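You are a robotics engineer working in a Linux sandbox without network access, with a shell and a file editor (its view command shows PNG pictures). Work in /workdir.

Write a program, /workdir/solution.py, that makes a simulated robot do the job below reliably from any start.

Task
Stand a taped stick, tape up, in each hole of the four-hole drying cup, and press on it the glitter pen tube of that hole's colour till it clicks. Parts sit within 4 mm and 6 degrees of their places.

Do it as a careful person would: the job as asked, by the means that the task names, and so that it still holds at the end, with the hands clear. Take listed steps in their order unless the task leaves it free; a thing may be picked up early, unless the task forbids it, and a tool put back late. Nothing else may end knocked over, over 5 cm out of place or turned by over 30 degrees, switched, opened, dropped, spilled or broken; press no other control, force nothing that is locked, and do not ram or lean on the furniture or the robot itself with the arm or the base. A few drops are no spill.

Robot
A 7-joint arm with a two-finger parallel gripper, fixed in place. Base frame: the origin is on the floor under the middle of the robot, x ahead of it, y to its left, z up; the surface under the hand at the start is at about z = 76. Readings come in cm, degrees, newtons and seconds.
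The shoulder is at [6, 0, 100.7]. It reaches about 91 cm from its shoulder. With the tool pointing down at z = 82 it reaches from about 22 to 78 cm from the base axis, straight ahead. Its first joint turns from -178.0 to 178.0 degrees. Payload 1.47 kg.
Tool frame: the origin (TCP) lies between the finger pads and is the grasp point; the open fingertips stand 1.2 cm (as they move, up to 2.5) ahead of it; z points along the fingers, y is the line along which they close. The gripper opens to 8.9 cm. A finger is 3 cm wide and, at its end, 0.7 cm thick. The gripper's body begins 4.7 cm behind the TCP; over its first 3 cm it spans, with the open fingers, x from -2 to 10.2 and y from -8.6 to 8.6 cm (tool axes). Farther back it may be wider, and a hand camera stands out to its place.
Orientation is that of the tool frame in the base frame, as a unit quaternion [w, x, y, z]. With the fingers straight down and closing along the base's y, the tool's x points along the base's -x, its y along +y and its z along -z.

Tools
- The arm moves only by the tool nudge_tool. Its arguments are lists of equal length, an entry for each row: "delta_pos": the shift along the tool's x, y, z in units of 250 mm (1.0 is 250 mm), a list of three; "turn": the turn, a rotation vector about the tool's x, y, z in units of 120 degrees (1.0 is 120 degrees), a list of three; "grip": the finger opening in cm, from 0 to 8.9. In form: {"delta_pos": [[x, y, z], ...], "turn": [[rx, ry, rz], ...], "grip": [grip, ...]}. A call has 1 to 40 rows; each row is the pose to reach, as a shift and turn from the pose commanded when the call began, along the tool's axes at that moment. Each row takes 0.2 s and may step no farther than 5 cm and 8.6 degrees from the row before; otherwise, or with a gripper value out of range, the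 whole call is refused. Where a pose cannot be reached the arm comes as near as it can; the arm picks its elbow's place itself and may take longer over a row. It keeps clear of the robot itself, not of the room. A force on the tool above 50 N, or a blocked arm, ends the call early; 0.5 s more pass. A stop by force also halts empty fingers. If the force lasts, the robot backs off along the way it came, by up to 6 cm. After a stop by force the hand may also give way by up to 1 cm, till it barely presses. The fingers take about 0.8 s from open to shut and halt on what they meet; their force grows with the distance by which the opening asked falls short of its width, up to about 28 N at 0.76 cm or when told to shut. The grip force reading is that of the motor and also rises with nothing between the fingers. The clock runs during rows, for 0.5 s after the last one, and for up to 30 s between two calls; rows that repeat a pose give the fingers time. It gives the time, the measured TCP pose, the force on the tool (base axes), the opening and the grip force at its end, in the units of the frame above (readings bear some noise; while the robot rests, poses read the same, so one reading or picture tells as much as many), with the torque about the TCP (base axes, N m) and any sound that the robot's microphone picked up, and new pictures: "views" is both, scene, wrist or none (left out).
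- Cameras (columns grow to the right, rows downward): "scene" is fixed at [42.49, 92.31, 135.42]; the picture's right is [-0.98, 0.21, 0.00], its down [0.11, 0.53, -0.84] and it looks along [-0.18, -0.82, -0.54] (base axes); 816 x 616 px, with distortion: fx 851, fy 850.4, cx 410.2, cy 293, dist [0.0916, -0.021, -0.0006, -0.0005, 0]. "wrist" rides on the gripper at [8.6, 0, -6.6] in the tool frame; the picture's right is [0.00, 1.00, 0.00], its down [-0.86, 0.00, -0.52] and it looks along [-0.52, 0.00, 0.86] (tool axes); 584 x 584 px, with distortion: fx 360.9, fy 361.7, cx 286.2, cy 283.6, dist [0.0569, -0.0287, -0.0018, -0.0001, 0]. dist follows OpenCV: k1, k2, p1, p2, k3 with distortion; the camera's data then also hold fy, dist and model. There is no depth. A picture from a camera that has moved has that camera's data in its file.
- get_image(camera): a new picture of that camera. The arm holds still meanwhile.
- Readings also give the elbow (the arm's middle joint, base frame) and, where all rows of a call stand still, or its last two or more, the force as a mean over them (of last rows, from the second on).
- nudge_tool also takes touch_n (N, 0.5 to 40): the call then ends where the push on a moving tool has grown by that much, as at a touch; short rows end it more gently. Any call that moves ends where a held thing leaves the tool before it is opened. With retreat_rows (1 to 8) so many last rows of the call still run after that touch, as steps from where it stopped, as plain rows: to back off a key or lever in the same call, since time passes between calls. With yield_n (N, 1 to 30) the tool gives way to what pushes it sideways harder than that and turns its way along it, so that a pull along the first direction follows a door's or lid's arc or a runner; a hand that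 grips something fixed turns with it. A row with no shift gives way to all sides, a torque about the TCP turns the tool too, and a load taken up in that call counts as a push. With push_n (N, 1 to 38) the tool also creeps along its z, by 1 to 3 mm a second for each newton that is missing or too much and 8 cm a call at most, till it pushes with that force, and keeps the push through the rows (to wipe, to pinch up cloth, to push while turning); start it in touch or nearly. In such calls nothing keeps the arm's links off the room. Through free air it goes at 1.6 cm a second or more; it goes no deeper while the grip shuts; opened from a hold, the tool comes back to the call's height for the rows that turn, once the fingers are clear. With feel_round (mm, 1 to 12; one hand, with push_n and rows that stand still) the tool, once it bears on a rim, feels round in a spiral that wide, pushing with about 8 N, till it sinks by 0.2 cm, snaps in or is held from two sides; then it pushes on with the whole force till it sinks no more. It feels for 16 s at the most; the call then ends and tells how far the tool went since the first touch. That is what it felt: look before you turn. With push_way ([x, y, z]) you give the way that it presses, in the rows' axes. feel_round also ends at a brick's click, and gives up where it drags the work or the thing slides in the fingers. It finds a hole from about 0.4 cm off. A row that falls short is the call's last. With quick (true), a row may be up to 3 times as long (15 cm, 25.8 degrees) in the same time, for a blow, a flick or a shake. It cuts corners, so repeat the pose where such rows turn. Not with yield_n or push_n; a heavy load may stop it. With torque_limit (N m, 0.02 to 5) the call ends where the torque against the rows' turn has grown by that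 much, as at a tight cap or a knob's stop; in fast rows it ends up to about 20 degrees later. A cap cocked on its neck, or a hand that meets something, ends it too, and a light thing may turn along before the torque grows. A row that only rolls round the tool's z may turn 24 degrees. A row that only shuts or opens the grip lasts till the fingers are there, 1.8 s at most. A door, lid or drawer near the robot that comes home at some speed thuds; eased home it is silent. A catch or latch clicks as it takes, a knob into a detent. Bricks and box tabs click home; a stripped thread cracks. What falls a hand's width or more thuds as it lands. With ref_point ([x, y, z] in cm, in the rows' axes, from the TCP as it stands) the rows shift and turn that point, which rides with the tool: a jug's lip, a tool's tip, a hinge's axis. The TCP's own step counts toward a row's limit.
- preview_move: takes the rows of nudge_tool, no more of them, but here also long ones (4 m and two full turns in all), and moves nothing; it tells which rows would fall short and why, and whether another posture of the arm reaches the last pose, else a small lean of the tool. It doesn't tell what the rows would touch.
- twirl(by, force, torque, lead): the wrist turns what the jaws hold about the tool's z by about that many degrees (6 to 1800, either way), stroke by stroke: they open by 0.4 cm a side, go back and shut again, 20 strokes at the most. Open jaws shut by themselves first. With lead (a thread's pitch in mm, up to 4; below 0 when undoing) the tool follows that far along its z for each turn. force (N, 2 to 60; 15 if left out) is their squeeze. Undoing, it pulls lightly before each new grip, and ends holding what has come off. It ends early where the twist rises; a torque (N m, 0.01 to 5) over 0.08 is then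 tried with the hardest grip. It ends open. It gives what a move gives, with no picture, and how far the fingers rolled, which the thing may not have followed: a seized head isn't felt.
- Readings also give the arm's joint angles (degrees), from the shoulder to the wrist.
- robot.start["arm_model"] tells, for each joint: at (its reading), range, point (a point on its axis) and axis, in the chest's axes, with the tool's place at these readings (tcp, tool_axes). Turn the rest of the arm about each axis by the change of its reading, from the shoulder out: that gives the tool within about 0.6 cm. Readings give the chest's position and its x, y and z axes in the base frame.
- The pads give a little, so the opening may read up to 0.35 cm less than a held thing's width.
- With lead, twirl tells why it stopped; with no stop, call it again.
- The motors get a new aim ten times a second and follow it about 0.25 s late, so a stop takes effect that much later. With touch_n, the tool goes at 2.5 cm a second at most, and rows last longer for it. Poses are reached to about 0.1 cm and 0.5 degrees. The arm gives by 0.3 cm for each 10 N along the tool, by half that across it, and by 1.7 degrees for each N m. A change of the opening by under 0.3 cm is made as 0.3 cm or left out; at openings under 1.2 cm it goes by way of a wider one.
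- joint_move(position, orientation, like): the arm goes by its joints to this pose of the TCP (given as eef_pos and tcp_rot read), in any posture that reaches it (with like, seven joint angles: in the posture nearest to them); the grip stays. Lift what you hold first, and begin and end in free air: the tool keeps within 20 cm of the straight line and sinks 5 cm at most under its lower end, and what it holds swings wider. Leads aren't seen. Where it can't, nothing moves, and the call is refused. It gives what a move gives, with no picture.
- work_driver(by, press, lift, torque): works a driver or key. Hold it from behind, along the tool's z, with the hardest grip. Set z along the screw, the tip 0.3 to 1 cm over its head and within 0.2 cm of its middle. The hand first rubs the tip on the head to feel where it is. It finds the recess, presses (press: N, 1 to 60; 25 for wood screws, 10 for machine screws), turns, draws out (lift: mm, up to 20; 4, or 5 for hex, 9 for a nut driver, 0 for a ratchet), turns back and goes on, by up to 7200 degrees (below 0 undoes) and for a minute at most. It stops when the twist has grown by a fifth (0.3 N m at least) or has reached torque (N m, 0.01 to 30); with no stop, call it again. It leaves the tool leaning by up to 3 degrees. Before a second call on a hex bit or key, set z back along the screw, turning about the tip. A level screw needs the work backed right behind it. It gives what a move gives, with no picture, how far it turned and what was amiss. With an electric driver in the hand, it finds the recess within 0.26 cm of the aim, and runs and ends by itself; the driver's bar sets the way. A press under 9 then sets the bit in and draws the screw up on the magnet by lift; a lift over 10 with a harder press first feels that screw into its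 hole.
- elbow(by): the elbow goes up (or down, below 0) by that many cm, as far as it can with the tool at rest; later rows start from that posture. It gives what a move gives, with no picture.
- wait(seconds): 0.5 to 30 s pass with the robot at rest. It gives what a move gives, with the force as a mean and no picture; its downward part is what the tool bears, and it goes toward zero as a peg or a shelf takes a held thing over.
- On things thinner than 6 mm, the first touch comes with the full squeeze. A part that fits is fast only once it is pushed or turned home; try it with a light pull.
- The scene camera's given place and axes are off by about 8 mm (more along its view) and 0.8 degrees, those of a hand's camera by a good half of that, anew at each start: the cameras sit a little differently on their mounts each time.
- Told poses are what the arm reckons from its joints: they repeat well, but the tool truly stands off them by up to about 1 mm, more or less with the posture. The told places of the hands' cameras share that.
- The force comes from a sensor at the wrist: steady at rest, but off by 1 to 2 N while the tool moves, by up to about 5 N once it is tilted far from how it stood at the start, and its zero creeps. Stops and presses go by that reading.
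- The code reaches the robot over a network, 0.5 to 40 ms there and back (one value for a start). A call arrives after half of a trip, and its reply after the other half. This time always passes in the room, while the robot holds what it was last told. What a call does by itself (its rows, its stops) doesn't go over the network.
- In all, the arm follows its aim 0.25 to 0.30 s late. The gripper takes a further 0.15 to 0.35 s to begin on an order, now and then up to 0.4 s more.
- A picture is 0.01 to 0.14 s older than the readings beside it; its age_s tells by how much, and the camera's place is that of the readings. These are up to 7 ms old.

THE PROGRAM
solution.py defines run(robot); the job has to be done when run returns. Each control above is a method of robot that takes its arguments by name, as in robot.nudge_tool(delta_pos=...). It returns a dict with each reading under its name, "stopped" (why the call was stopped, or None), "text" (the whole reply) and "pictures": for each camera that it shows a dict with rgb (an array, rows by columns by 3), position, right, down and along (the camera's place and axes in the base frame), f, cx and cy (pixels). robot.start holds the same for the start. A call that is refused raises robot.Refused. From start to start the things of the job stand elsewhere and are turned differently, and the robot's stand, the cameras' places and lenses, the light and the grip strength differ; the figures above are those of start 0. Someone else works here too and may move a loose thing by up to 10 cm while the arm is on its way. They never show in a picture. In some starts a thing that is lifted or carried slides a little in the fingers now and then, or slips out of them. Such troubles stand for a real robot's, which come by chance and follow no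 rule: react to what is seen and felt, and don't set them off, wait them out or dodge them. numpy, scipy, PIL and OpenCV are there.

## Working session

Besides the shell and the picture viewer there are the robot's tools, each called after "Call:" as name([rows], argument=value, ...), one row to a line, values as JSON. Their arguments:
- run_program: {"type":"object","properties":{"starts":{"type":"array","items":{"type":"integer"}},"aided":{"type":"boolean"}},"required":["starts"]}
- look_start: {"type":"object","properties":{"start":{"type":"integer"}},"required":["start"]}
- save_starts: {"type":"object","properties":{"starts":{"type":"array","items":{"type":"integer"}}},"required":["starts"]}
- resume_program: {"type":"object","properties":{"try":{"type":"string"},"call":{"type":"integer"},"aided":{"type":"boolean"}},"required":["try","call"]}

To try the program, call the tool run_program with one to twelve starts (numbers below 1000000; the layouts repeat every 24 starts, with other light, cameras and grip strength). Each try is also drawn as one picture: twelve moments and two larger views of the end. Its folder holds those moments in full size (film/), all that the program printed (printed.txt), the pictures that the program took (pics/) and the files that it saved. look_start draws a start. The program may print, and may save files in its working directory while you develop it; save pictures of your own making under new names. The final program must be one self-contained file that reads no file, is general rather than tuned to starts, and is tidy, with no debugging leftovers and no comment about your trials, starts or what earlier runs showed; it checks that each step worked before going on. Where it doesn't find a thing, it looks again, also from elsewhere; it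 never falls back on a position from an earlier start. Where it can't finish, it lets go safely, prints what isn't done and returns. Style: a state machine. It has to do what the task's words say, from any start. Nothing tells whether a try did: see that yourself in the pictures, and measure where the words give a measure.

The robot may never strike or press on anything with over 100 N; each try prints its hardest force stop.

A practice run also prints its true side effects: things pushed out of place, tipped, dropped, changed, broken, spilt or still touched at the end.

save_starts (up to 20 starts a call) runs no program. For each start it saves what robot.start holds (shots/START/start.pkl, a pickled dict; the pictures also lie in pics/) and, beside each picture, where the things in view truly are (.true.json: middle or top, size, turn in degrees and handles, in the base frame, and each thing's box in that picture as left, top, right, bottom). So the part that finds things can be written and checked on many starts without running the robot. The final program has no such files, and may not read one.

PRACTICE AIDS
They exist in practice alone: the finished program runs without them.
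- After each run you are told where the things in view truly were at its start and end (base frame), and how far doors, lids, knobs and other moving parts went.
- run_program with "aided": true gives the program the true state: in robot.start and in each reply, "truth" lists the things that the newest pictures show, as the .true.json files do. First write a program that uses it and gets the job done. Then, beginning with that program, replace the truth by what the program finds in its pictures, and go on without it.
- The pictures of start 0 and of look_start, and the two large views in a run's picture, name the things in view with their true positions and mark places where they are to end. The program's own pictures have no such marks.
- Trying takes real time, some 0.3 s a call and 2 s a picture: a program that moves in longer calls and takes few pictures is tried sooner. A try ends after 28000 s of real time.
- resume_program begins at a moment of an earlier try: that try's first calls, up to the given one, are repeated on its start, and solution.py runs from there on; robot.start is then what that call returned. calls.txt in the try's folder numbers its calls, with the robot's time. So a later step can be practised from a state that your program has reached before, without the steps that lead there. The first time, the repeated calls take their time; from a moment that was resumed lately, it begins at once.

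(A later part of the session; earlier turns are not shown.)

Call:
run_program(starts=[24,25,26,27,28,29,30,31,32,33,34,35], aided=true)

```text
start 24: the program ran to its end; ended at 251 s after 186 calls; force stops 0; side effects: none; picture: runs/007_start24/film.png
truly, at the start (base frame, cm): four-hole drying cup middle [39.3, 40.4, 81.6], turned -112.0 degrees; taped stick middle [17.6, 50.7, 84.8], turned -46.0 degrees; taped stick middle [20.5, 47.7, 84.8], turned -46.0 degrees; taped stick middle [23.5, 44.7, 84.8], turned -46.0 degrees; taped stick middle [26.4, 41.6, 84.8], turned -46.0 degrees; glitter pen tube middle [50.6, 23.3, 84.8], turned -33.0 degrees; glitter pen tube middle [43.6, 27.8, 84.8], turned -33.0 degrees; glitter pen tube middle [54.2, 21.0, 84.8], turned -33.0 degrees; glitter pen tube middle [47.1, 25.5, 84.8], turned -33.0 degrees; stick block middle [22.0, 46.2, 77.8], turned -46.0 degrees; sponge middle [38.5, 68.9, 77.6]
truly, at the end (base frame, cm): four-hole drying cup middle [39.3, 40.4, 81.6], turned -112.0 degrees; taped stick middle [41.9, 41.5, 86.4], turned -87.0 degrees; taped stick middle [40.4, 37.7, 86.4], turned -59.0 degrees; taped stick middle [38.2, 43.1, 86.4], turned -63.0 degrees; taped stick middle [36.5, 39.3, 86.4], turned -56.0 degrees; glitter pen tube middle [41.9, 41.5, 98.7], turned -12.0 degrees; glitter pen tube middle [40.4, 37.7, 98.7], turned -24.0 degrees; glitter pen tube middle [36.5, 39.3, 98.7], turned -5.0 degrees; glitter pen tube middle [38.2, 43.1, 98.7], turned -13.0 degrees; peg block middle [48.9, 24.4, 78.3], turned -33.0 degrees; stick block middle [22.0, 46.2, 77.8], turned -46.0 degrees; wooden coaster middle [55.9, 49.5, 76.4], turned -50.0 degrees; tile coaster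 middle [64.3, 41.0, 76.4], turned -41.0 degrees; sponge middle [38.5, 68.9, 77.6]
0.2, -0.3, 0.0] w 1.16 25.9 
        in hand: out -0.02 side -0.06 top 1.13 tilt 0 [97.0, 111.0]
169 side t 232.8 [42.58, 34.43, 109.88] e [ 0.15  0.11 -0.12] [-0.1  0.1 -0.1] F [-0.2, -0.1, -0.2] w 1.16 26.2 
170 above t 233.8 [40.47, 37.75, 109.93] e [ 0.1   0.   -0.07] [-0.1  0.1 -0.1] F [0.0, -0.2, -0.4] w 1.16 25.6 
171 hover t 234.5 [40.45, 37.8, 108.66] e [ 0.08  0.05 -0.06] [-0.1  0.1 -0.1] F [-0.2, 0.2, -0.1] w 1.16 26.2 
        in hand: out 0.03 side -0.04 top 1.14 tilt 0 [95.8, 109.8]
172 fix t 235.2 [40.33, 37.74, 108.09] e [ 0.06  0.09 -0.08] [-0.1  0.2 -0.1] F [0.0, 0.1, -0.3] w 1.16 25.7 
173 down t 237.7 [40.35, 37.75, 104.73] e [0.08 0.1  0.76] [ 0.1 -0.1 -0. ] F [-0.3, -0.1, 0.8] w 1.16 25.9 ["stopped in row 9: the force on the tool changed by as much as was asked; the commanded pose now lies on the row's line, as far along as the tool got"]
174 press t 238.9 [40.35, 37.68, 104.69] e [0.08 0.03 0.11] [ 0.1 -0.1  0.1] F [-0.1, 0.1, 3.0] w 1.16 25.7 
175 press t 240.0 [40.37, 37.7, 104.68] e [0.1  0.05 0.25] [ 0.2 -0.3 -0. ] F [-0.2, -0.2, 4.0] w 1.16 25.6 
176 press t 241.2 [40.39, 37.75, 104.66] e [0.12 0.1  0.38] [ 0.2 -0.3 -0. ] F [-0.5, 0.0, 6.3] w 1.16 26.0 
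177 press t 242.3 [40.39, 37.78, 104.66] e [0.12 0.13 0.53] [ 0.4 -0.4 -0. ] F [-0.5, -0.2, 7.8] w 1.16 25.9 
178 press t 243.4 [40.36, 37.76, 104.65] e [0.09 0.11 0.67] [ 0.5 -0.6 -0. ] F [-0.3, -0.1, 8.5] w 1.16 26.0 
179 press t 244.6 [40.39, 37.81, 104.64] e [0.12 0.16 0.81] [ 0.5 -0.6 -0. ] F [-0.8, -0.6, 11.1] w 1.16 25.9 
180 press t 245.7 [40.43, 37.81, 104.64] e [0.16 0.16 0.96] [ 0.5 -0.6 -0. ] F [-1.2, -0.4, 12.4] w 1.16 26.1 
181 press t 246.8 [40.41, 37.84, 104.53] e [0.14 0.19 1.  ] [ 0.5 -0.7 -0. ] F [-0.6, -0.3, 13.4] w 1.16 25.8 ['heard: snap']
182 ease t 247.6 [40.33, 37.71, 104.61] e [ 0.06  0.06 -0.12] [ 0.3 -0.1 -0. ] F [0.1, 0.5, -0.7] w 1.16 25.7 
183 open t 248.7 [40.33, 37.72, 104.61] e [ 0.06  0.07 -0.12] [-0.3 -0.1 -0. ] F [-0.2, 0.1, -0.2] w 2.36 0.0 
184 up t 249.9 [40.33, 37.7, 109.62] e [ 0.06  0.05 -0.11] [-0.2 -0.1 -0.1] F [-0.2, -0.1, -0.2] w 2.36 0.0 
        placed {'name': 'glitter pen tube', 'centre': [40.4, 37.7, 98.7], 'size': [1.2, 1.2, 14.0], 'yaw': -24.0, 'tilt': 0, 'foot_top_z': [91.7, 105.7]} hole [40.41 37.78 87.2 ]
185 up2 t 250.6 [40.35, 37.68, 109.88] e [ 0.08  0.03 -0.12] [-0.3 -0.1 -0. ] F [-0.2, -0.1, -0.3] w 2.36 0.0 
186 end t 251.3 [40.34, 37.69, 109.88] e [ 0.07  0.04 -0.12] [-0.3 -0.1 -0. ] F [-0.2, -0.1, -0.4] w 2.36 0.0

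start 25: the program ran to its end; ended at 262 s after 186 calls; force stops 0; side effects: none; picture: runs/007_start25/film.png
truly, at the start (base frame, cm): four-hole drying cup middle [45.3, 29.7, 81.6], turned -100.0 degrees; taped stick middle [28.4, 46.9, 84.8], turned -56.0 degrees; taped stick middle [30.8, 43.4, 84.8], turned -56.0 degrees; taped stick middle [33.1, 39.9, 84.8], turned -56.0 degrees; taped stick middle [35.5, 36.5, 84.8], turned -56.0 degrees; glitter pen tube middle [64.4, 14.2, 84.8], turned -21.0 degrees; glitter pen tube middle [56.5, 17.3, 84.8], turned -21.0 degrees; glitter pen tube middle [68.3, 12.7, 84.8], turned -21.0 degrees; glitter pen tube middle [60.5, 15.7, 84.8], turned -21.0 degrees; stick block middle [32.0, 41.7, 77.8], turned -56.0 degrees
truly, at the end (base frame, cm): four-hole drying cup middle [45.3, 29.7, 81.6], turned -100.0 degrees; taped stick middle [46.9, 27.3, 86.4], turned -86.0 degrees; taped stick middle [47.6, 31.3, 86.4], turned -79.0 degrees; taped stick middle [42.9, 28.0, 86.4], turned -75.0 degrees; taped stick middle [43.6, 32.0, 86.4], turned -66.0 degrees; glitter pen tube middle [47.6, 31.3, 98.7], turned 2.0 degrees; glitter pen tube middle [46.9, 27.3, 98.7], turned -6.0 degrees; glitter pen tube middle [42.9, 28.0, 98.7], turned 4.0 degrees; glitter pen tube middle [43.6, 32.0, 98.7], turned 3.0 degrees; stick block middle [31.9, 41.7, 77.8], turned -56.0 degrees; peg block middle [62.4, 15.0, 78.3], turned -21.0 degrees; wooden coaster middle [62.9, 42.5, 76.4], turned -50.0 degrees; tile coaster middle [71.4, 34.0, 76.4], turned -41.0 degrees
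.01 -0.02 -0.08] [ 0.  -0.1  0.2] F [0.1, 0.0, -0.3] w 1.2 28.1 
        in hand: out 0.02 side -0.05 top 1.28 tilt 0 [97.2, 111.2]
169 side t 242.6 [49.9, 24.8, 109.98] e [ 0.01 -0.02 -0.02] [ 0.  -0.1  0.2] F [0.3, 0.0, -0.2] w 1.2 27.7 
170 above t 243.5 [46.84, 27.38, 109.96] e [-0.02 -0.05 -0.04] [-0.1 -0.   0. ] F [0.6, 0.1, -0.4] w 1.2 27.9 
171 hover t 244.3 [46.85, 27.38, 108.53] e [-0.01 -0.05 -0.04] [ 0.  -0.1  0.2] F [0.4, 0.2, -0.3] w 1.2 27.8 
        in hand: out -0.03 side 0.04 top 1.27 tilt 0 [95.8, 109.8]
172 fix t 245.0 [46.94, 27.34, 108.01] e [-0.02 -0.09 -0.01] [0.  0.  0.1] F [0.2, 0.3, -0.2] w 1.2 27.7 
173 down t 247.6 [47.0, 27.43, 104.57] e [0.04 0.   0.75] [ 0.1 -0.3  0.1] F [0.2, -0.2, 0.9] w 1.2 27.6 ["stopped in row 9: the force on the tool changed by as much as was asked; the commanded pose now lies on the row's line, as far along as the tool got"]
174 press t 248.7 [46.98, 27.41, 104.55] e [ 0.02 -0.02  0.13] [ 0.2 -0.4  0.1] F [0.2, -0.1, 2.8] w 1.2 27.7 
175 press t 249.9 [47.0, 27.41, 104.54] e [ 0.04 -0.02  0.27] [ 0.2 -0.4  0.1] F [0.1, -0.1, 4.3] w 1.2 28.0 
176 press t 251.0 [47.0, 27.44, 104.53] e [0.04 0.01 0.41] [ 0.1 -0.3 -0.1] F [0.5, 0.3, 6.4] w 1.2 27.8 
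177 press t 252.2 [47.01, 27.46, 104.53] e [0.05 0.03 0.56] [ 0.1 -0.3 -0.1] F [-0.1, 0.0, 7.8] w 1.2 28.0 
178 press t 253.4 [47.06, 27.41, 104.51] e [ 0.1  -0.02  0.69] [ 0.2 -0.4 -0. ] F [0.2, 0.0, 8.7] w 1.2 28.1 
179 press t 254.5 [47.05, 27.45, 104.5] e [0.09 0.02 0.83] [ 0.2 -0.5 -0. ] F [0.0, -0.2, 11.2] w 1.2 27.9 
180 press t 255.7 [47.04, 27.45, 104.49] e [0.08 0.02 0.97] [ 0.2 -0.6  0.1] F [0.0, -0.2, 12.3] w 1.2 28.2 
181 press t 256.8 [47.03, 27.44, 104.4] e [0.07 0.01 1.03] [ 0.2 -0.6  0.1] F [-0.3, -0.2, 13.9] w 1.2 28.1 ['heard: snap']
182 ease t 257.6 [46.93, 27.39, 104.5] e [-0.03 -0.04 -0.07] [-0.1 -0.   0. ] F [0.4, 0.1, -0.3] w 1.2 28.2 
183 open t 259.2 [46.93, 27.4, 104.51] e [-0.03 -0.03 -0.06] [-0.1 -0.   0. ] F [0.4, 0.1, -0.1] w 2.36 0.1 
184 up t 260.3 [46.94, 27.38, 109.58] e [-0.02 -0.05  0.01] [-0.1 -0.1  0. ] F [0.0, -0.1, -0.2] w 2.36 0.0 
        placed {'name': 'glitter pen tube', 'centre': [46.9, 27.3, 98.7], 'size': [1.2, 1.2, 14.0], 'yaw': -6.0, 'tilt': 0, 'foot_top_z': [91.7, 105.7]} hole [46.93 27.37 87.2 ]
185 up2 t 261.1 [47.0, 27.36, 109.98] e [ 0.04 -0.07 -0.02] [-0.1 -0.   0. ] F [0.2, 0.1, -0.6] w 2.36 0.0 
186 end t 261.8 [47.0, 27.37, 109.94] e [ 0.04 -0.06 -0.06] [-0.1 -0.   0. ] F [0.2, 0.4, -0.1] w 2.36 0.0

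start 26: the program ran to its end; ended at 264 s after 186 calls; force stops 0; side effects: none; picture: runs/007_start26/film.png
truly, at the start (base frame, cm): four-hole drying cup middle [49.1, 33.6, 81.6], turned 13.0 degrees; taped stick middle [36.2, 53.9, 84.8], turned -71.0 degrees; taped stick middle [37.6, 49.9, 84.8], turned -71.0 degrees; taped stick middle [39.0, 45.9, 84.8], turned -71.0 degrees; taped stick middle [40.4, 42.0, 84.8], turned -71.0 degrees; glitter pen tube middle [65.5, 19.2, 84.8], turned -68.0 degrees; glitter pen tube middle [62.3, 27.0, 84.8], turned -68.0 degrees; glitter pen tube middle [67.1, 15.3, 84.8], turned -68.0 degrees; glitter pen tube middle [63.9, 23.1, 84.8], turned -68.0 degrees; stick block middle [38.3, 47.9, 77.8], turned -71.0 degrees; peg block middle [64.7, 21.2, 78.3], turned -68.0 degrees; wooden coaster middle [66.4, 46.0, 76.4], turned -50.0 degrees
truly, at the end (base frame, cm): four-hole drying cup middle [49.1, 33.6, 81.6], turned 13.0 degrees; taped stick middle [51.5, 32.0, 86.4], turned -95.0 degrees; taped stick middle [47.4, 31.1, 86.4], turned -93.0 degrees; taped stick middle [50.6, 36.1, 86.4], turned -88.0 degrees; taped stick middle [46.6, 35.1, 86.4], turned -79.0 degrees; glitter pen tube middle [46.6, 35.1, 98.7], turned -43.0 degrees; glitter pen tube middle [50.6, 36.1, 98.7], turned -56.0 degrees; glitter pen tube middle [51.5, 32.0, 98.7], turned -46.0 degrees; glitter pen tube middle [47.4, 31.1, 98.7], turned -52.0 degrees; peg block middle [64.8, 20.9, 78.3], turned -68.0 degrees; stick block middle [38.4, 47.9, 77.8], turned -71.0 degrees; wooden coaster middle [66.4, 46.0, 76.4], turned -50.0 degrees; tile coaster middle [74.9, 37.5, 76.4], turned -41.0 degrees
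truly, parts that move: scale tare button slides from 0 (shut) to 2 (open) mm: -0 at the start, -0 to -0 on the way, -0 at the end
.9, -0.1] w 1.21 28.0 
        in hand: out 0.00 side -0.01 top 1.33 tilt 0 [97.1, 111.2]
169 side t 245.1 [54.71, 29.56, 109.9] e [ 0.09 -0.06 -0.1 ] [ 0.1  0.1 -0. ] F [-0.1, -0.8, 0.1] w 1.21 27.8 
170 above t 246.0 [51.56, 32.07, 109.91] e [ 0.07 -0.04 -0.09] [ 0.2 -0.   0. ] F [0.1, -0.9, 0.1] w 1.21 27.9 
171 hover t 246.8 [51.56, 32.04, 108.44] e [ 0.07 -0.07 -0.08] [ 0.2 -0.   0.2] F [-0.2, -0.6, 0.2] w 1.21 27.6 
        in hand: out 0.07 side 0.03 top 1.26 tilt 0 [95.7, 109.7]
172 fix t 247.6 [51.47, 32.09, 108.01] e [ 0.08 -0.02 -0.06] [ 0.2 -0.   0. ] F [0.0, -0.6, 0.4] w 1.21 28.3 
173 down t 250.1 [51.54, 32.08, 104.53] e [ 0.15 -0.03  0.66] [ 0.2 -0.   0. ] F [-0.3, -0.6, 1.3] w 1.21 27.9 ["stopped in row 9: the force on the tool changed by as much as was asked; the commanded pose now lies on the row's line, as far along as the tool got"]
174 press t 251.3 [51.44, 32.02, 104.52] e [ 0.05 -0.09  0.14] [ 0.2 -0.1  0. ] F [0.0, -0.7, 3.1] w 1.21 28.0 
175 press t 252.5 [51.46, 32.04, 104.51] e [ 0.07 -0.07  0.28] [ 0.2 -0.1  0. ] F [0.0, -0.6, 4.5] w 1.21 28.5 
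176 press t 253.6 [51.5, 32.08, 104.49] e [ 0.11 -0.03  0.41] [ 0.3 -0.2  0. ] F [-0.3, -1.0, 6.5] w 1.21 27.6 
177 press t 254.8 [51.52, 32.04, 104.49] e [ 0.13 -0.07  0.56] [ 0.4 -0.3  0. ] F [-0.4, -1.0, 7.8] w 1.21 27.7 
178 press t 255.9 [51.53, 32.05, 104.48] e [ 0.14 -0.06  0.7 ] [ 0.4 -0.3  0. ] F [-0.4, -1.0, 9.0] w 1.21 27.6 
179 press t 257.1 [51.52, 32.12, 104.47] e [0.13 0.01 0.84] [ 0.3 -0.5  0. ] F [-0.8, -1.3, 11.2] w 1.21 27.9 
180 press t 258.3 [51.56, 32.11, 104.47] e [0.17 0.   0.99] [ 0.4 -0.5  0.1] F [-1.2, -1.3, 12.3] w 1.21 28.1 
181 press t 259.4 [51.54, 32.13, 104.35] e [0.15 0.02 1.02] [ 0.4 -0.6  0. ] F [-0.8, -1.1, 13.6] w 1.21 27.6 ['heard: snap']
182 ease t 260.2 [51.43, 32.0, 104.42] e [ 0.04 -0.11 -0.11] [ 0.3 -0.1  0.1] F [0.3, -0.2, 0.0] w 1.21 28.2 
183 open t 261.6 [51.46, 32.04, 104.45] e [ 0.07 -0.07 -0.08] [-0.1 -0.   0.1] F [-0.2, -0.6, 0.2] w 2.35 0.1 
184 up t 262.7 [51.49, 32.07, 109.45] e [ 0.1  -0.04 -0.08] [ 0.1  0.1 -0. ] F [0.1, -0.6, -0.1] w 2.35 0.0 
        placed {'name': 'glitter pen tube', 'centre': [51.5, 32.0, 98.7], 'size': [1.2, 1.2, 14.0], 'yaw': -46.0, 'tilt': 0, 'foot_top_z': [91.7, 105.7]} hole [51.52 32.09 87.2 ]
185 up2 t 263.5 [51.5, 32.11, 109.97] e [ 0.11  0.   -0.03] [ 0.1 -0.1  0.1] F [-0.2, -0.4, 0.2] w 2.35 0.0 
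186 end t 264.2 [51.5, 32.11, 109.93] e [ 0.11  0.   -0.07] [0.  0.  0.1] F [-0.1, -0.4, 0.0] w 2.35 0.1

start 27: the program ran to its end; ended at 275 s after 194 calls; force stops 0; side effects: none; picture: runs/007_start27/film.png
truly, at the start (base frame, cm): four-hole drying cup middle [54.8, 45.6, 81.6], turned 167.0 degrees; taped stick middle [34.7, 57.9, 84.8], turned -47.0 degrees; taped stick middle [37.6, 54.9, 84.8], turned -47.0 degrees; taped stick middle [40.4, 51.8, 84.8], turned -47.0 degrees; taped stick middle [43.3, 48.7, 84.8], turned -47.0 degrees; glitter pen tube middle [70.1, 26.1, 84.8], turned -32.0 degrees; glitter pen tube middle [62.9, 30.5, 84.8], turned -32.0 degrees; glitter pen tube middle [73.6, 23.9, 84.8], turned -32.0 degrees; glitter pen tube middle [66.5, 28.3, 84.8], turned -32.0 degrees
truly, at the end (base frame, cm): four-hole drying cup middle [54.8, 45.6, 81.6], turned 167.0 degrees; taped stick middle [56.3, 43.1, 86.4], turned -69.0 degrees; taped stick middle [57.2, 47.1, 86.4], turned -65.0 degrees; taped stick middle [52.3, 44.0, 86.4], turned -60.0 degrees; taped stick middle [53.2, 48.0, 86.4], turned -54.0 degrees; glitter pen tube middle [56.3, 43.2, 98.7], turned -13.0 degrees; glitter pen tube middle [52.3, 44.0, 98.7], turned -17.0 degrees; glitter pen tube middle [53.2, 48.0, 98.7], turned -5.0 degrees; glitter pen tube middle [57.2, 47.1, 98.7], turned -15.0 degrees; stick block middle [39.0, 53.4, 77.8], turned -47.0 degrees; wooden coaster middle [70.0, 56.6, 76.4], turned -50.0 degrees; peg block middle [68.3, 27.2, 78.3], turned -32.0 degrees; tile coaster middle [78.5, 48.1, 76.4], turned -41.0 degrees
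truly, parts that move: scale tare button slides from 0 (shut) to 2 (open) mm: -0 at the start, -0 to -0 on the way, -0 at the end
 28.2 
176 above t 254.2 [56.58, 43.3, 109.88] e [ 0.08  0.06 -0.12] [ 0.   0.  -0.1] F [-0.3, 0.8, -0.3] w 1.19 27.8 
177 hover t 255.0 [56.62, 43.32, 108.62] e [0.12 0.08 0.01] [ 0.  -0.1 -0.1] F [-0.3, 0.8, -0.3] w 1.19 28.0 
        in hand: out -0.10 side 0.06 top 1.28 tilt 0 [95.9, 109.9]
178 fix t 255.8 [56.48, 43.22, 107.9] e [ 0.08  0.08 -0.06] [ 0.  -0.1 -0.1] F [-0.4, 0.9, -0.2] w 1.19 27.9 
179 down t 258.4 [56.49, 43.26, 104.55] e [0.09 0.12 0.79] [ 0.  -0.1 -0.1] F [-0.1, 0.5, 1.1] w 1.19 27.8 ["stopped in row 9: the force on the tool changed by as much as was asked; the commanded pose now lies on the row's line, as far along as the tool got"]
180 press t 259.5 [56.44, 43.2, 104.52] e [0.04 0.06 0.12] [ 0.1 -0.2 -0.1] F [-0.2, 0.8, 2.6] w 1.19 28.4 
181 press t 260.7 [56.46, 43.22, 104.51] e [0.06 0.08 0.26] [ 0.2 -0.2 -0.1] F [-0.2, 0.8, 3.4] w 1.19 27.6 
182 press t 261.9 [56.49, 43.25, 104.5] e [0.09 0.11 0.4 ] [ 0.2 -0.2 -0.1] F [-0.7, 0.5, 5.3] w 1.19 28.2 
183 press t 263.0 [56.51, 43.29, 104.51] e [0.11 0.15 0.56] [ 0.2 -0.3 -0.1] F [-0.8, 0.1, 6.0] w 1.19 28.1 
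184 press t 264.2 [56.51, 43.29, 104.5] e [0.11 0.15 0.7 ] [ 0.3 -0.4 -0.1] F [-1.0, 0.4, 8.3] w 1.19 27.7 
185 press t 265.4 [56.49, 43.27, 104.5] e [0.09 0.13 0.85] [ 0.4 -0.5 -0.2] F [-0.7, 0.5, 9.3] w 1.19 27.7 
186 press t 266.6 [56.52, 43.31, 104.49] e [0.12 0.17 0.99] [ 0.4 -0.5 -0.2] F [-1.2, -0.1, 10.4] w 1.19 27.5 
187 press t 267.7 [56.5, 43.29, 104.48] e [0.1  0.15 1.13] [ 0.5 -0.6 -0.1] F [-1.0, 0.1, 12.0] w 1.19 27.5 
188 press t 268.9 [56.52, 43.31, 104.47] e [0.12 0.17 1.27] [ 0.5 -0.6 -0.1] F [-1.3, -0.1, 13.0] w 1.19 27.2 
189 press t 270.1 [56.52, 43.28, 104.38] e [0.12 0.14 1.33] [ 0.5 -0.6 -0.1] F [-1.1, 0.1, 14.4] w 1.19 28.4 ['heard: snap']
190 ease t 270.8 [56.52, 43.3, 104.46] e [ 0.12  0.16 -0.09] [ 0.1 -0.2 -0.1] F [0.2, 1.1, -0.3] w 1.19 27.9 
191 open t 272.0 [56.44, 43.21, 104.45] e [ 0.04  0.07 -0.1 ] [ 0.1 -0.2 -0.1] F [-0.5, 0.9, -0.3] w 2.41 0.1 
192 up t 273.2 [56.52, 43.23, 109.4] e [ 0.12  0.09 -0.15] [ 0.1 -0.1 -0.1] F [-0.2, 0.6, -0.6] w 2.41 0.0 
        placed {'name': 'glitter pen tube', 'centre': [56.3, 43.2, 98.7], 'size': [1.2, 1.2, 14.0], 'yaw': -13.0, 'tilt': 0, 'foot_top_z': [91.7, 105.7]} hole [56.31 43.18 87.2 ]
193 up2 t 274.0 [56.51, 43.23, 109.92] e [ 0.11  0.09 -0.08] [ 0.1 -0.2 -0.1] F [-0.5, 0.8, -0.6] w 2.41 0.1 
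194 end t 274.7 [56.52, 43.24, 109.92] e [ 0.12  0.1  -0.08] [ 0.1 -0.2 -0.1] F [-0.4, 1.0, -0.6] w 2.41 0.1

start 28: the program ran to its end; ended at 263 s after 193 calls; force stops 0; side effects: none; picture: runs/007_start28/film.png
truly, at the start (base frame, cm): four-hole drying cup middle [58.0, 39.8, 81.6], turned 106.0 degrees; taped stick middle [36.5, 51.2, 84.8], turned -24.0 degrees; taped stick middle [40.4, 49.5, 84.8], turned -24.0 degrees; taped stick middle [44.2, 47.8, 84.8], turned -24.0 degrees; taped stick middle [48.1, 46.1, 84.8], turned -24.0 degrees; glitter pen tube middle [64.9, 17.4, 84.8], turned -65.0 degrees; glitter pen tube middle [61.3, 25.0, 84.8], turned -65.0 degrees; glitter pen tube middle [66.7, 13.6, 84.8], turned -65.0 degrees; glitter pen tube middle [63.1, 21.2, 84.8], turned -65.0 degrees; stick block middle [42.3, 48.7, 77.8], turned -24.0 degrees; peg block middle [64.0, 19.3, 78.3], turned -65.0 degrees; wooden coaster middle [70.0, 49.5, 76.4], turned -50.0 degrees
truly, at the end (base frame, cm): four-hole drying cup middle [58.0, 39.8, 81.6], turned 106.0 degrees; taped stick middle [60.5, 38.4, 86.4], turned -48.0 degrees; taped stick middle [56.5, 37.2, 86.4], turned -42.0 degrees; taped stick middle [59.3, 42.3, 86.4], turned -36.0 degrees; taped stick middle [55.4, 41.2, 86.4], turned -32.0 degrees; glitter pen tube middle [56.5, 37.2, 98.7], turned -44.0 degrees; glitter pen tube middle [55.4, 41.2, 98.7], turned -49.0 degrees; glitter pen tube middle [59.3, 42.3, 98.7], turned -39.0 degrees; glitter pen tube middle [60.5, 38.4, 98.7], turned -50.0 degrees; wooden coaster middle [70.0, 49.5, 76.4], turned -50.0 degrees; tile coaster middle [78.5, 41.0, 76.4], turned -41.0 degrees; stick block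 middle [42.3, 48.6, 77.8], turned -23.0 degrees; peg block middle [64.0, 19.3, 78.3], turned -65.0 degrees; medicine cup middle [89.4, 45.6, 78.0], turned -15.0 degrees
truly, parts that move: scale tare button slides from 0 (shut) to 2 (open) mm: -0 at the start, -0 to -0 on the way, -0 at the end
1] F [0.0, 0.3, 0.1] w 1.2 25.9 
175 above t 242.8 [60.53, 38.52, 109.86] e [ 0.07  0.08 -0.14] [-0.1 -0.1  0.1] F [0.3, 0.1, 0.4] w 1.2 25.7 
176 hover t 243.6 [60.55, 38.54, 108.56] e [ 0.09  0.1  -0.  ] [ 0.  -0.2 -0. ] F [-0.1, 0.1, 0.1] w 1.2 26.5 
        in hand: out -0.06 side -0.00 top 1.34 tilt 0 [95.9, 109.9]
177 fix t 244.3 [60.5, 38.36, 107.82] e [ 0.14  0.02 -0.09] [ 0.  -0.2 -0. ] F [0.0, 0.1, 0.1] w 1.2 26.2 
178 down t 246.9 [60.48, 38.44, 104.5] e [0.12 0.1  0.79] [-0.  -0.2  0.1] F [0.0, 0.5, 1.4] w 1.2 25.5 ["stopped in row 9: the force on the tool changed by as much as was asked; the commanded pose now lies on the row's line, as far along as the tool got"]
179 press t 248.0 [60.39, 38.36, 104.48] e [0.03 0.02 0.13] [ 0.1 -0.3  0.1] F [0.1, 0.1, 2.7] w 1.2 25.9 
180 press t 249.2 [60.43, 38.39, 104.47] e [0.07 0.05 0.27] [ 0.2 -0.4  0.1] F [0.3, 0.2, 3.9] w 1.2 26.0 
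181 press t 250.3 [60.49, 38.46, 104.45] e [0.13 0.12 0.4 ] [ 0.2 -0.5  0.1] F [-0.1, 0.0, 5.6] w 1.2 25.3 
182 press t 251.5 [60.45, 38.44, 104.45] e [0.09 0.1  0.55] [ 0.2 -0.5  0. ] F [-0.2, 0.3, 6.4] w 1.2 25.8 
183 press t 252.6 [60.5, 38.49, 104.44] e [0.14 0.15 0.69] [ 0.4 -0.6  0. ] F [0.1, 0.3, 7.5] w 1.2 25.9 
184 press t 253.8 [60.48, 38.49, 104.43] e [0.12 0.15 0.83] [ 0.4 -0.7  0. ] F [-0.1, 0.3, 9.3] w 1.2 25.7 
185 press t 254.9 [60.47, 38.49, 104.42] e [0.11 0.15 0.97] [ 0.4 -0.8  0. ] F [-0.1, 0.2, 10.3] w 1.2 26.0 
186 press t 256.1 [60.47, 38.5, 104.41] e [0.11 0.16 1.11] [ 0.5 -0.9  0. ] F [-0.1, 0.0, 12.4] w 1.2 25.8 
187 press t 257.2 [60.48, 38.5, 104.4] e [0.12 0.16 1.25] [ 0.5 -0.9  0. ] F [-0.4, -0.4, 13.1] w 1.2 26.1 
188 press t 258.4 [60.48, 38.48, 104.34] e [0.12 0.14 1.34] [ 0.5 -0.9  0. ] F [-0.5, -0.5, 14.5] w 1.2 25.9 ['heard: snap']
189 ease t 259.1 [60.47, 38.43, 104.41] e [ 0.11  0.09 -0.09] [ 0.  -0.3  0.1] F [1.1, 0.5, 0.3] w 1.2 25.9 
190 open t 260.3 [60.44, 38.43, 104.45] e [ 0.08  0.09 -0.05] [-0.2  0.1  0.1] F [0.0, 0.1, 0.2] w 2.4 0.0 
191 up t 261.4 [60.42, 38.49, 109.43] e [ 0.06  0.15 -0.07] [-0.2  0.1  0.1] F [0.5, 0.2, -0.2] w 2.36 0.1 
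        placed {'name': 'glitter pen tube', 'centre': [60.5, 38.4, 98.7], 'size': [1.2, 1.2, 14.0], 'yaw': -50.0, 'tilt': 0, 'foot_top_z': [91.7, 105.7]} hole [60.49 38.42 87.2 ]
192 up2 t 262.2 [60.43, 38.45, 109.9] e [ 0.07  0.11 -0.1 ] [-0.2  0.1  0.1] F [-0.1, 0.4, 0.2] w 2.36 0.1 
193 end t 263.0 [60.44, 38.46, 109.89] e [ 0.08  0.12 -0.11] [-0.2  0.1  0.1] F [0.0, 0.1, 0.1] w 2.36 0.1

start 29: the program ran to its end; ended at 260 s after 186 calls; force stops 0; side effects: none; picture: runs/007_start29/film.png
truly, at the start (base frame, cm): four-hole drying cup middle [40.1, 36.5, 81.6], turned -131.0 degrees; taped stick middle [23.0, 54.1, 84.8], turned -23.0 degrees; taped stick middle [26.9, 52.4, 84.8], turned -23.0 degrees; taped stick middle [30.7, 50.7, 84.8], turned -23.0 degrees; taped stick middle [34.6, 49.1, 84.8], turned -23.0 degrees; glitter pen tube middle [59.4, 25.5, 84.8], turned -55.0 degrees; glitter pen tube middle [54.5, 32.3, 84.8], turned -55.0 degrees; glitter pen tube middle [61.8, 22.1, 84.8], turned -55.0 degrees; glitter pen tube middle [56.9, 28.9, 84.8], turned -55.0 degrees; peg block middle [58.2, 27.2, 78.3], turned -55.0 degrees
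truly, at the end (base frame, cm): four-hole drying cup middle [40.1, 36.5, 81.6], turned -131.0 degrees; taped stick middle [40.2, 33.6, 86.4], turned -51.0 degrees; taped stick middle [42.9, 36.7, 86.4], turned -44.0 degrees; taped stick middle [37.1, 36.3, 86.4], turned -37.0 degrees; taped stick middle [39.8, 39.4, 86.4], turned -31.0 degrees; glitter pen tube middle [42.8, 36.7, 98.7], turned -31.0 degrees; glitter pen tube middle [40.2, 33.6, 98.7], turned -43.0 degrees; glitter pen tube middle [37.1, 36.3, 98.7], turned -26.0 degrees; glitter pen tube middle [39.8, 39.4, 98.7], turned -33.0 degrees; peg block middle [58.1, 27.1, 78.3], turned -55.0 degrees; stick block middle [28.8, 51.5, 77.8], turned -23.0 degrees; wooden coaster middle [59.4, 53.1, 76.4], turned -50.0 degrees; tile coaster middle [67.9, 44.6, 76.4], turned -41.0 degrees
1 -0.  -0.2] F [0.5, -1.0, 0.1] w 1.19 25.3 
        in hand: out -0.09 side -0.06 top 1.26 tilt 0 [97.2, 111.2]
169 side t 241.0 [46.63, 35.01, 109.9] e [ 0.05  0.03 -0.1 ] [-0.   0.  -0.1] F [0.4, -0.8, 0.3] w 1.19 24.9 
170 above t 242.0 [43.05, 36.78, 109.91] e [ 0.03 -0.03 -0.09] [-0.   0.  -0.1] F [0.5, -1.0, 0.5] w 1.19 24.4 
171 hover t 242.7 [43.08, 36.79, 108.52] e [ 0.06 -0.02 -0.07] [-0.1 -0.  -0.2] F [0.5, -1.1, 0.2] w 1.19 24.8 
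        in hand: out -0.12 side -0.01 top 1.28 tilt 0 [95.8, 109.8]
172 fix t 243.5 [43.05, 36.78, 107.99] e [ 0.03 -0.03 -0.05] [-0.1 -0.  -0.2] F [0.6, -1.0, 0.3] w 1.19 24.9 
173 down t 246.1 [43.12, 36.88, 104.55] e [0.1  0.07 0.71] [ 0.1 -0.2 -0.2] F [0.5, -1.1, 1.6] w 1.19 24.7 ["stopped in row 9: the force on the tool changed by as much as was asked; the commanded pose now lies on the row's line, as far along as the tool got"]
174 press t 247.2 [43.03, 36.82, 104.57] e [0.01 0.01 0.17] [ 0.1 -0.3 -0.2] F [0.5, -1.1, 3.4] w 1.19 24.5 
175 press t 248.4 [43.03, 36.83, 104.56] e [0.01 0.02 0.31] [ 0.2 -0.4 -0.1] F [0.5, -0.9, 4.7] w 1.19 24.8 
176 press t 249.6 [43.05, 36.86, 104.54] e [0.03 0.05 0.44] [ 0.2 -0.4 -0.1] F [0.4, -1.2, 7.0] w 1.19 25.6 
177 press t 250.8 [43.04, 36.9, 104.51] e [0.02 0.09 0.56] [ 0.2 -0.4 -0.1] F [0.1, -1.5, 8.3] w 1.19 24.7 
178 press t 251.9 [43.04, 36.86, 104.51] e [0.02 0.05 0.71] [ 0.3 -0.5 -0.1] F [0.3, -1.3, 9.4] w 1.19 24.4 
179 press t 253.1 [43.08, 36.94, 104.49] e [0.06 0.13 0.84] [ 0.3 -0.5 -0.1] F [-0.1, -1.7, 11.7] w 1.19 24.6 
180 press t 254.3 [43.06, 36.93, 104.49] e [0.04 0.12 0.99] [ 0.5 -0.6 -0.2] F [0.1, -1.6, 12.5] w 1.19 24.7 
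181 press t 255.4 [43.12, 36.9, 104.39] e [0.1  0.09 1.04] [ 0.6 -0.6 -0.1] F [0.0, -1.4, 13.6] w 1.19 24.8 ['heard: snap']
182 ease t 256.2 [43.06, 36.76, 104.43] e [ 0.04 -0.05 -0.12] [ 0.2 -0.2 -0.1] F [0.8, -0.6, 0.1] w 1.19 25.4 
183 open t 257.6 [43.07, 36.77, 104.51] e [ 0.05 -0.04 -0.04] [ 0.1  0.2 -0.1] F [0.5, -0.9, 0.5] w 2.38 0.0 
184 up t 258.8 [43.05, 36.78, 109.55] e [ 0.03 -0.03  0.  ] [ 0.1  0.2 -0.1] F [0.4, -1.0, 0.6] w 2.38 0.1 
        placed {'name': 'glitter pen tube', 'centre': [42.8, 36.7, 98.7], 'size': [1.2, 1.2, 14.0], 'yaw': -31.0, 'tilt': 0, 'foot_top_z': [91.7, 105.7]} hole [42.94 36.7  87.2 ]
185 up2 t 259.5 [43.06, 36.78, 109.98] e [ 0.04 -0.03 -0.02] [ 0.1  0.2 -0.1] F [0.5, -1.2, 0.4] w 2.38 0.1 
186 end t 260.3 [43.06, 36.78, 109.93] e [ 0.04 -0.03 -0.07] [ 0.1  0.2 -0.1] F [0.7, -1.0, 0.3] w 2.38 0.1

start 30: the program ran to its end; ended at 265 s after 191 calls; force stops 0; side effects: none; picture: runs/007_start30/film.png
truly, at the start (base frame, cm): four-hole drying cup middle [53.1, 35.7, 81.6], turned 161.0 degrees; taped stick middle [38.9, 55.9, 84.8], turned -63.0 degrees; taped stick middle [40.8, 52.2, 84.8], turned -63.0 degrees; taped stick middle [42.8, 48.4, 84.8], turned -63.0 degrees; taped stick middle [44.7, 44.7, 84.8], turned -63.0 degrees; glitter pen tube middle [74.2, 25.2, 84.8], turned -32.0 degrees; glitter pen tube middle [67.1, 29.7, 84.8], turned -32.0 degrees; glitter pen tube middle [77.8, 23.0, 84.8], turned -32.0 degrees; glitter pen tube middle [70.7, 27.5, 84.8], turned -32.0 degrees
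truly, at the end (base frame, cm): four-hole drying cup middle [53.1, 35.7, 81.6], turned 161.0 degrees; taped stick middle [54.3, 33.1, 86.4], turned -88.0 degrees; taped stick middle [55.7, 37.0, 86.4], turned -83.0 degrees; taped stick middle [50.4, 34.5, 86.4], turned -77.0 degrees; taped stick middle [51.8, 38.3, 86.4], turned -71.0 degrees; glitter pen tube middle [54.3, 33.1, 98.7], turned -18.0 degrees; glitter pen tube middle [50.4, 34.5, 98.7], turned -21.0 degrees; glitter pen tube middle [51.8, 38.3, 98.7], turned -10.0 degrees; glitter pen tube middle [55.7, 37.0, 98.7], turned -19.0 degrees; peg block middle [72.5, 26.3, 78.3], turned -32.0 degrees; stick block middle [41.8, 50.3, 77.8], turned -63.0 degrees; wooden coaster middle [70.0, 49.5, 76.4], turned -50.0 degrees; tile coaster middle [78.5, 41.0, 76.4], turned -41.0 degrees
2]
173 side t 244.9 [58.0, 31.4, 110.01] e [0.03 0.03 0.01] [ 0.1 -0.2 -0.3] F [0.5, -0.4, -0.8] w 1.19 27.5 
174 above t 245.8 [54.35, 33.14, 109.91] e [-0.02  0.03 -0.09] [ 0.1 -0.1 -0.2] F [1.0, -0.5, -0.7] w 1.19 27.7 
175 hover t 246.6 [54.36, 33.15, 108.53] e [-0.01  0.04 -0.05] [ 0.1 -0.2 -0.3] F [0.7, -0.5, -0.8] w 1.19 27.9 
        in hand: out -0.08 side -0.01 top 1.27 tilt 0 [95.8, 109.8]
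176 fix t 247.3 [54.36, 33.18, 107.93] e [-0.01  0.07 -0.1 ] [ 0.1 -0.1 -0.3] F [0.8, -0.4, -0.7] w 1.19 28.4 
177 down t 249.9 [54.43, 33.12, 104.52] e [0.06 0.01 0.69] [ 0.1 -0.1 -0.3] F [1.0, -0.3, 0.7] w 1.19 27.9 ["stopped in row 9: the force on the tool changed by as much as was asked; the commanded pose now lies on the row's line, as far along as the tool got"]
178 press t 251.1 [54.44, 33.13, 104.51] e [0.07 0.02 0.14] [ 0.1 -0.2 -0.3] F [1.0, -0.3, 2.3] w 1.19 28.1 
179 press t 252.2 [54.46, 33.15, 104.5] e [0.09 0.04 0.28] [ 0.2 -0.3 -0.4] F [0.8, -0.4, 3.3] w 1.19 27.6 
180 press t 253.3 [54.49, 33.23, 104.47] e [0.12 0.12 0.4 ] [ 0.3 -0.4 -0.2] F [1.0, -0.2, 5.2] w 1.19 28.3 
181 press t 254.5 [54.48, 33.18, 104.46] e [0.11 0.07 0.54] [ 0.3 -0.5 -0.2] F [0.9, -0.3, 6.0] w 1.19 27.4 
182 press t 255.6 [54.52, 33.2, 104.45] e [0.15 0.09 0.68] [ 0.5 -0.5 -0.3] F [0.5, -0.5, 8.4] w 1.19 27.9 
183 press t 256.8 [54.49, 33.21, 104.44] e [0.12 0.1  0.82] [ 0.5 -0.6 -0.2] F [0.8, -0.5, 9.4] w 1.19 27.9 
184 press t 257.9 [54.48, 33.21, 104.44] e [0.11 0.1  0.97] [ 0.5 -0.7 -0.2] F [0.7, -0.6, 10.5] w 1.19 28.3 
185 press t 259.0 [54.52, 33.22, 104.42] e [0.15 0.11 1.1 ] [ 0.5 -0.7 -0.2] F [0.1, -1.0, 12.7] w 1.19 28.0 
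186 press t 260.2 [54.49, 33.22, 104.36] e [0.12 0.11 1.19] [ 0.5 -0.6 -0.2] F [0.5, -0.8, 13.0] w 1.19 28.0 ['heard: snap']
187 ease t 260.9 [54.4, 33.13, 104.4] e [ 0.03  0.02 -0.12] [ 0.1 -0.2 -0.3] F [1.5, -0.3, -1.0] w 1.19 27.8 
188 open t 262.1 [54.4, 33.15, 104.41] e [ 0.03  0.04 -0.11] [ 0.1 -0.2 -0.3] F [0.9, -0.5, -0.6] w 2.41 0.0 
189 up t 263.2 [54.42, 33.16, 109.47] e [ 0.05  0.05 -0.05] [ 0.1 -0.2 -0.3] F [1.0, -0.3, -0.9] w 2.41 0.1 
        placed {'name': 'glitter pen tube', 'centre': [54.3, 33.1, 98.7], 'size': [1.2, 1.2, 14.0], 'yaw': -18.0, 'tilt': 0, 'foot_top_z': [91.7, 105.7]} hole [54.35 33.14 87.2 ]
190 up2 t 263.9 [54.43, 33.16, 109.91] e [ 0.06  0.05 -0.09] [ 0.1 -0.1 -0.3] F [1.0, -0.4, -1.0] w 2.41 0.0 
191 end t 264.7 [54.44, 33.17, 109.92] e [ 0.07  0.06 -0.08] [ 0.1 -0.2 -0.3] F [1.0, -0.6, -1.1] w 2.41 0.1

start 31: the program ran to its end; ended at 270 s after 188 calls; force stops 0; side effects: none; picture: runs/007_start31/film.png
truly, at the start (base frame, cm): four-hole drying cup middle [45.7, 35.5, 81.6], turned 71.0 degrees; taped stick middle [30.6, 52.6, 84.8], turned -46.0 degrees; taped stick middle [33.6, 49.6, 84.8], turned -46.0 degrees; taped stick middle [36.5, 46.6, 84.8], turned -46.0 degrees; taped stick middle [39.5, 43.6, 84.8], turned -46.0 degrees; glitter pen tube middle [64.5, 17.7, 84.8], turned -32.0 degrees; glitter pen tube middle [57.4, 22.2, 84.8], turned -32.0 degrees; glitter pen tube middle [68.1, 15.4, 84.8], turned -32.0 degrees; glitter pen tube middle [61.0, 19.9, 84.8], turned -32.0 degrees; peg block middle [62.8, 18.8, 78.3], turned -32.0 degrees
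truly, at the end (base frame, cm): four-hole drying cup middle [45.7, 35.5, 81.6], turned 71.0 degrees; taped stick middle [46.9, 32.9, 86.4], turned -71.0 degrees; taped stick middle [48.2, 36.7, 86.4], turned -64.0 degrees; taped stick middle [43.0, 34.1, 86.4], turned -59.0 degrees; taped stick middle [44.4, 38.0, 86.4], turned -54.0 degrees; glitter pen tube middle [43.0, 34.1, 98.7], turned -6.0 degrees; glitter pen tube middle [44.4, 38.0, 98.7], turned -11.0 degrees; glitter pen tube middle [48.2, 36.7, 98.7], turned -5.0 degrees; glitter pen tube middle [46.9, 32.9, 98.7], turned -14.0 degrees; stick block middle [35.0, 48.1, 77.8], turned -45.0 degrees; wooden coaster middle [59.4, 46.0, 76.4], turned -50.0 degrees; peg block middle [62.7, 18.9, 78.3], turned -32.0 degrees; tile coaster middle [67.9, 37.5, 76.4], turned -41.0 degrees
truly, parts that move: scale tare button slides from 0 (shut) to 2 (open) mm: -0 at the start, -0 to -0 on the way, -0 at the end; bottle tip cap turns from 0 (shut) to 100 (open) degrees: 72 at the start, 72 to 72 on the way, 72 at the end
7] e [-0.05 -0.01 -0.03] [-0.   0.1 -0. ] F [0.3, 0.3, -0.5] w 1.2 28.1 
        in hand: out 0.00 side 0.11 top 1.13 tilt 0 [97.1, 111.1]
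171 side t 249.3 [49.87, 29.94, 110.04] e [ 0.04 -0.08  0.04] [-0.   0.2 -0.2] F [0.5, 0.6, -0.2] w 1.2 27.7 
172 above t 250.3 [46.95, 32.84, 110.03] e [-0.02  0.03  0.03] [-0.1  0.1 -0.2] F [0.2, 0.5, 0.0] w 1.2 27.9 
173 hover t 251.2 [46.91, 32.81, 108.76] e [-0.06  0.    0.04] [ 0.   0.  -0.1] F [0.3, 0.3, 0.0] w 1.2 27.8 
        in hand: out 0.05 side 0.08 top 1.14 tilt 0 [95.9, 109.9]
174 fix t 252.0 [46.92, 32.84, 108.07] e [-0.05  0.03 -0.  ] [-0.   0.1 -0.1] F [0.3, 0.5, 0.0] w 1.2 27.6 
175 down t 254.6 [46.98, 32.9, 104.71] e [0.01 0.09 0.84] [ 0.3 -0.2 -0.2] F [0.3, 0.4, 1.3] w 1.2 27.7 ["stopped in row 9: the force on the tool changed by as much as was asked; the commanded pose now lies on the row's line, as far along as the tool got"]
176 press t 255.7 [46.98, 32.76, 104.68] e [ 0.01 -0.05  0.12] [ 0.4 -0.3 -0.1] F [0.1, 0.3, 3.2] w 1.2 28.2 
177 press t 256.9 [47.01, 32.76, 104.67] e [ 0.04 -0.05  0.26] [ 0.4 -0.3 -0.1] F [0.2, 0.2, 4.4] w 1.2 28.3 
178 press t 258.1 [47.02, 32.8, 104.66] e [ 0.05 -0.01  0.4 ] [ 0.2 -0.1 -0.1] F [0.4, 0.4, 6.5] w 1.2 27.8 
179 press t 259.2 [46.97, 32.87, 104.65] e [0.   0.06 0.54] [ 0.3 -0.2 -0.3] F [0.2, 0.8, 7.4] w 1.2 27.7 
180 press t 260.4 [47.01, 32.87, 104.64] e [0.04 0.06 0.68] [ 0.4 -0.3 -0.1] F [-0.1, -0.1, 9.5] w 1.2 28.2 
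181 press t 261.6 [46.99, 32.86, 104.63] e [0.02 0.05 0.82] [ 0.4 -0.4 -0.1] F [0.1, 0.2, 10.7] w 1.2 27.6 
182 press t 262.7 [47.07, 32.87, 104.63] e [0.1  0.06 0.97] [ 0.4 -0.4 -0.1] F [0.0, 0.0, 12.2] w 1.2 27.8 
183 press t 263.9 [47.08, 32.85, 104.53] e [0.11 0.04 1.02] [ 0.3 -0.3 -0.3] F [-0.2, -0.1, 13.5] w 1.2 27.9 ['heard: snap']
184 ease t 264.7 [46.94, 32.83, 104.56] e [-0.03  0.02 -0.15] [ 0.   0.  -0.1] F [0.8, 0.6, -0.4] w 1.2 28.2 
185 open t 266.0 [46.93, 32.84, 104.58] e [-0.04  0.03 -0.13] [ 0.  0. -0.] F [0.2, 0.4, 0.1] w 2.39 0.1 
186 up t 268.0 [46.97, 32.84, 109.58] e [ 0.    0.03 -0.13] [ 0.  0. -0.] F [0.2, 0.3, 0.0] w 2.39 0.0 
        placed {'name': 'glitter pen tube', 'centre': [46.9, 32.9, 98.7], 'size': [1.2, 1.2, 14.0], 'yaw': -14.0, 'tilt': 0, 'foot_top_z': [91.7, 105.7]} hole [46.95 32.94 87.2 ]
187 up2 t 268.8 [46.97, 32.84, 109.77] e [ 0.    0.03 -0.23] [ 0.  -0.1 -0.1] F [0.2, 0.4, -0.3] w 2.39 0.1 
188 end t 269.5 [46.97, 32.84, 109.77] e [ 0.    0.03 -0.23] [ 0.  0. -0.] F [0.3, 0.6, -0.2] w 2.39 0.0

start 32: the program ran to its end; ended at 268 s after 191 calls; force stops 0; side effects: none; picture: runs/007_start32/film.png
truly, at the start (base frame, cm): four-hole drying cup middle [46.7, 46.6, 81.6], turned 169.0 degrees; taped stick middle [27.0, 60.5, 84.8], turned -40.0 degrees; taped stick middle [30.2, 57.9, 84.8], turned -40.0 degrees; taped stick middle [33.4, 55.2, 84.8], turned -40.0 degrees; taped stick middle [36.7, 52.5, 84.8], turned -40.0 degrees; glitter pen tube middle [65.0, 36.1, 84.8], turned -23.0 degrees; glitter pen tube middle [57.3, 39.4, 84.8], turned -23.0 degrees; glitter pen tube middle [68.9, 34.5, 84.8], turned -23.0 degrees; glitter pen tube middle [61.1, 37.8, 84.8], turned -23.0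 degrees; stick block middle [31.8, 56.5, 77.8], turned -40.0 degrees; peg block middle [63.1, 37.0, 78.3], turned -23.0 degrees
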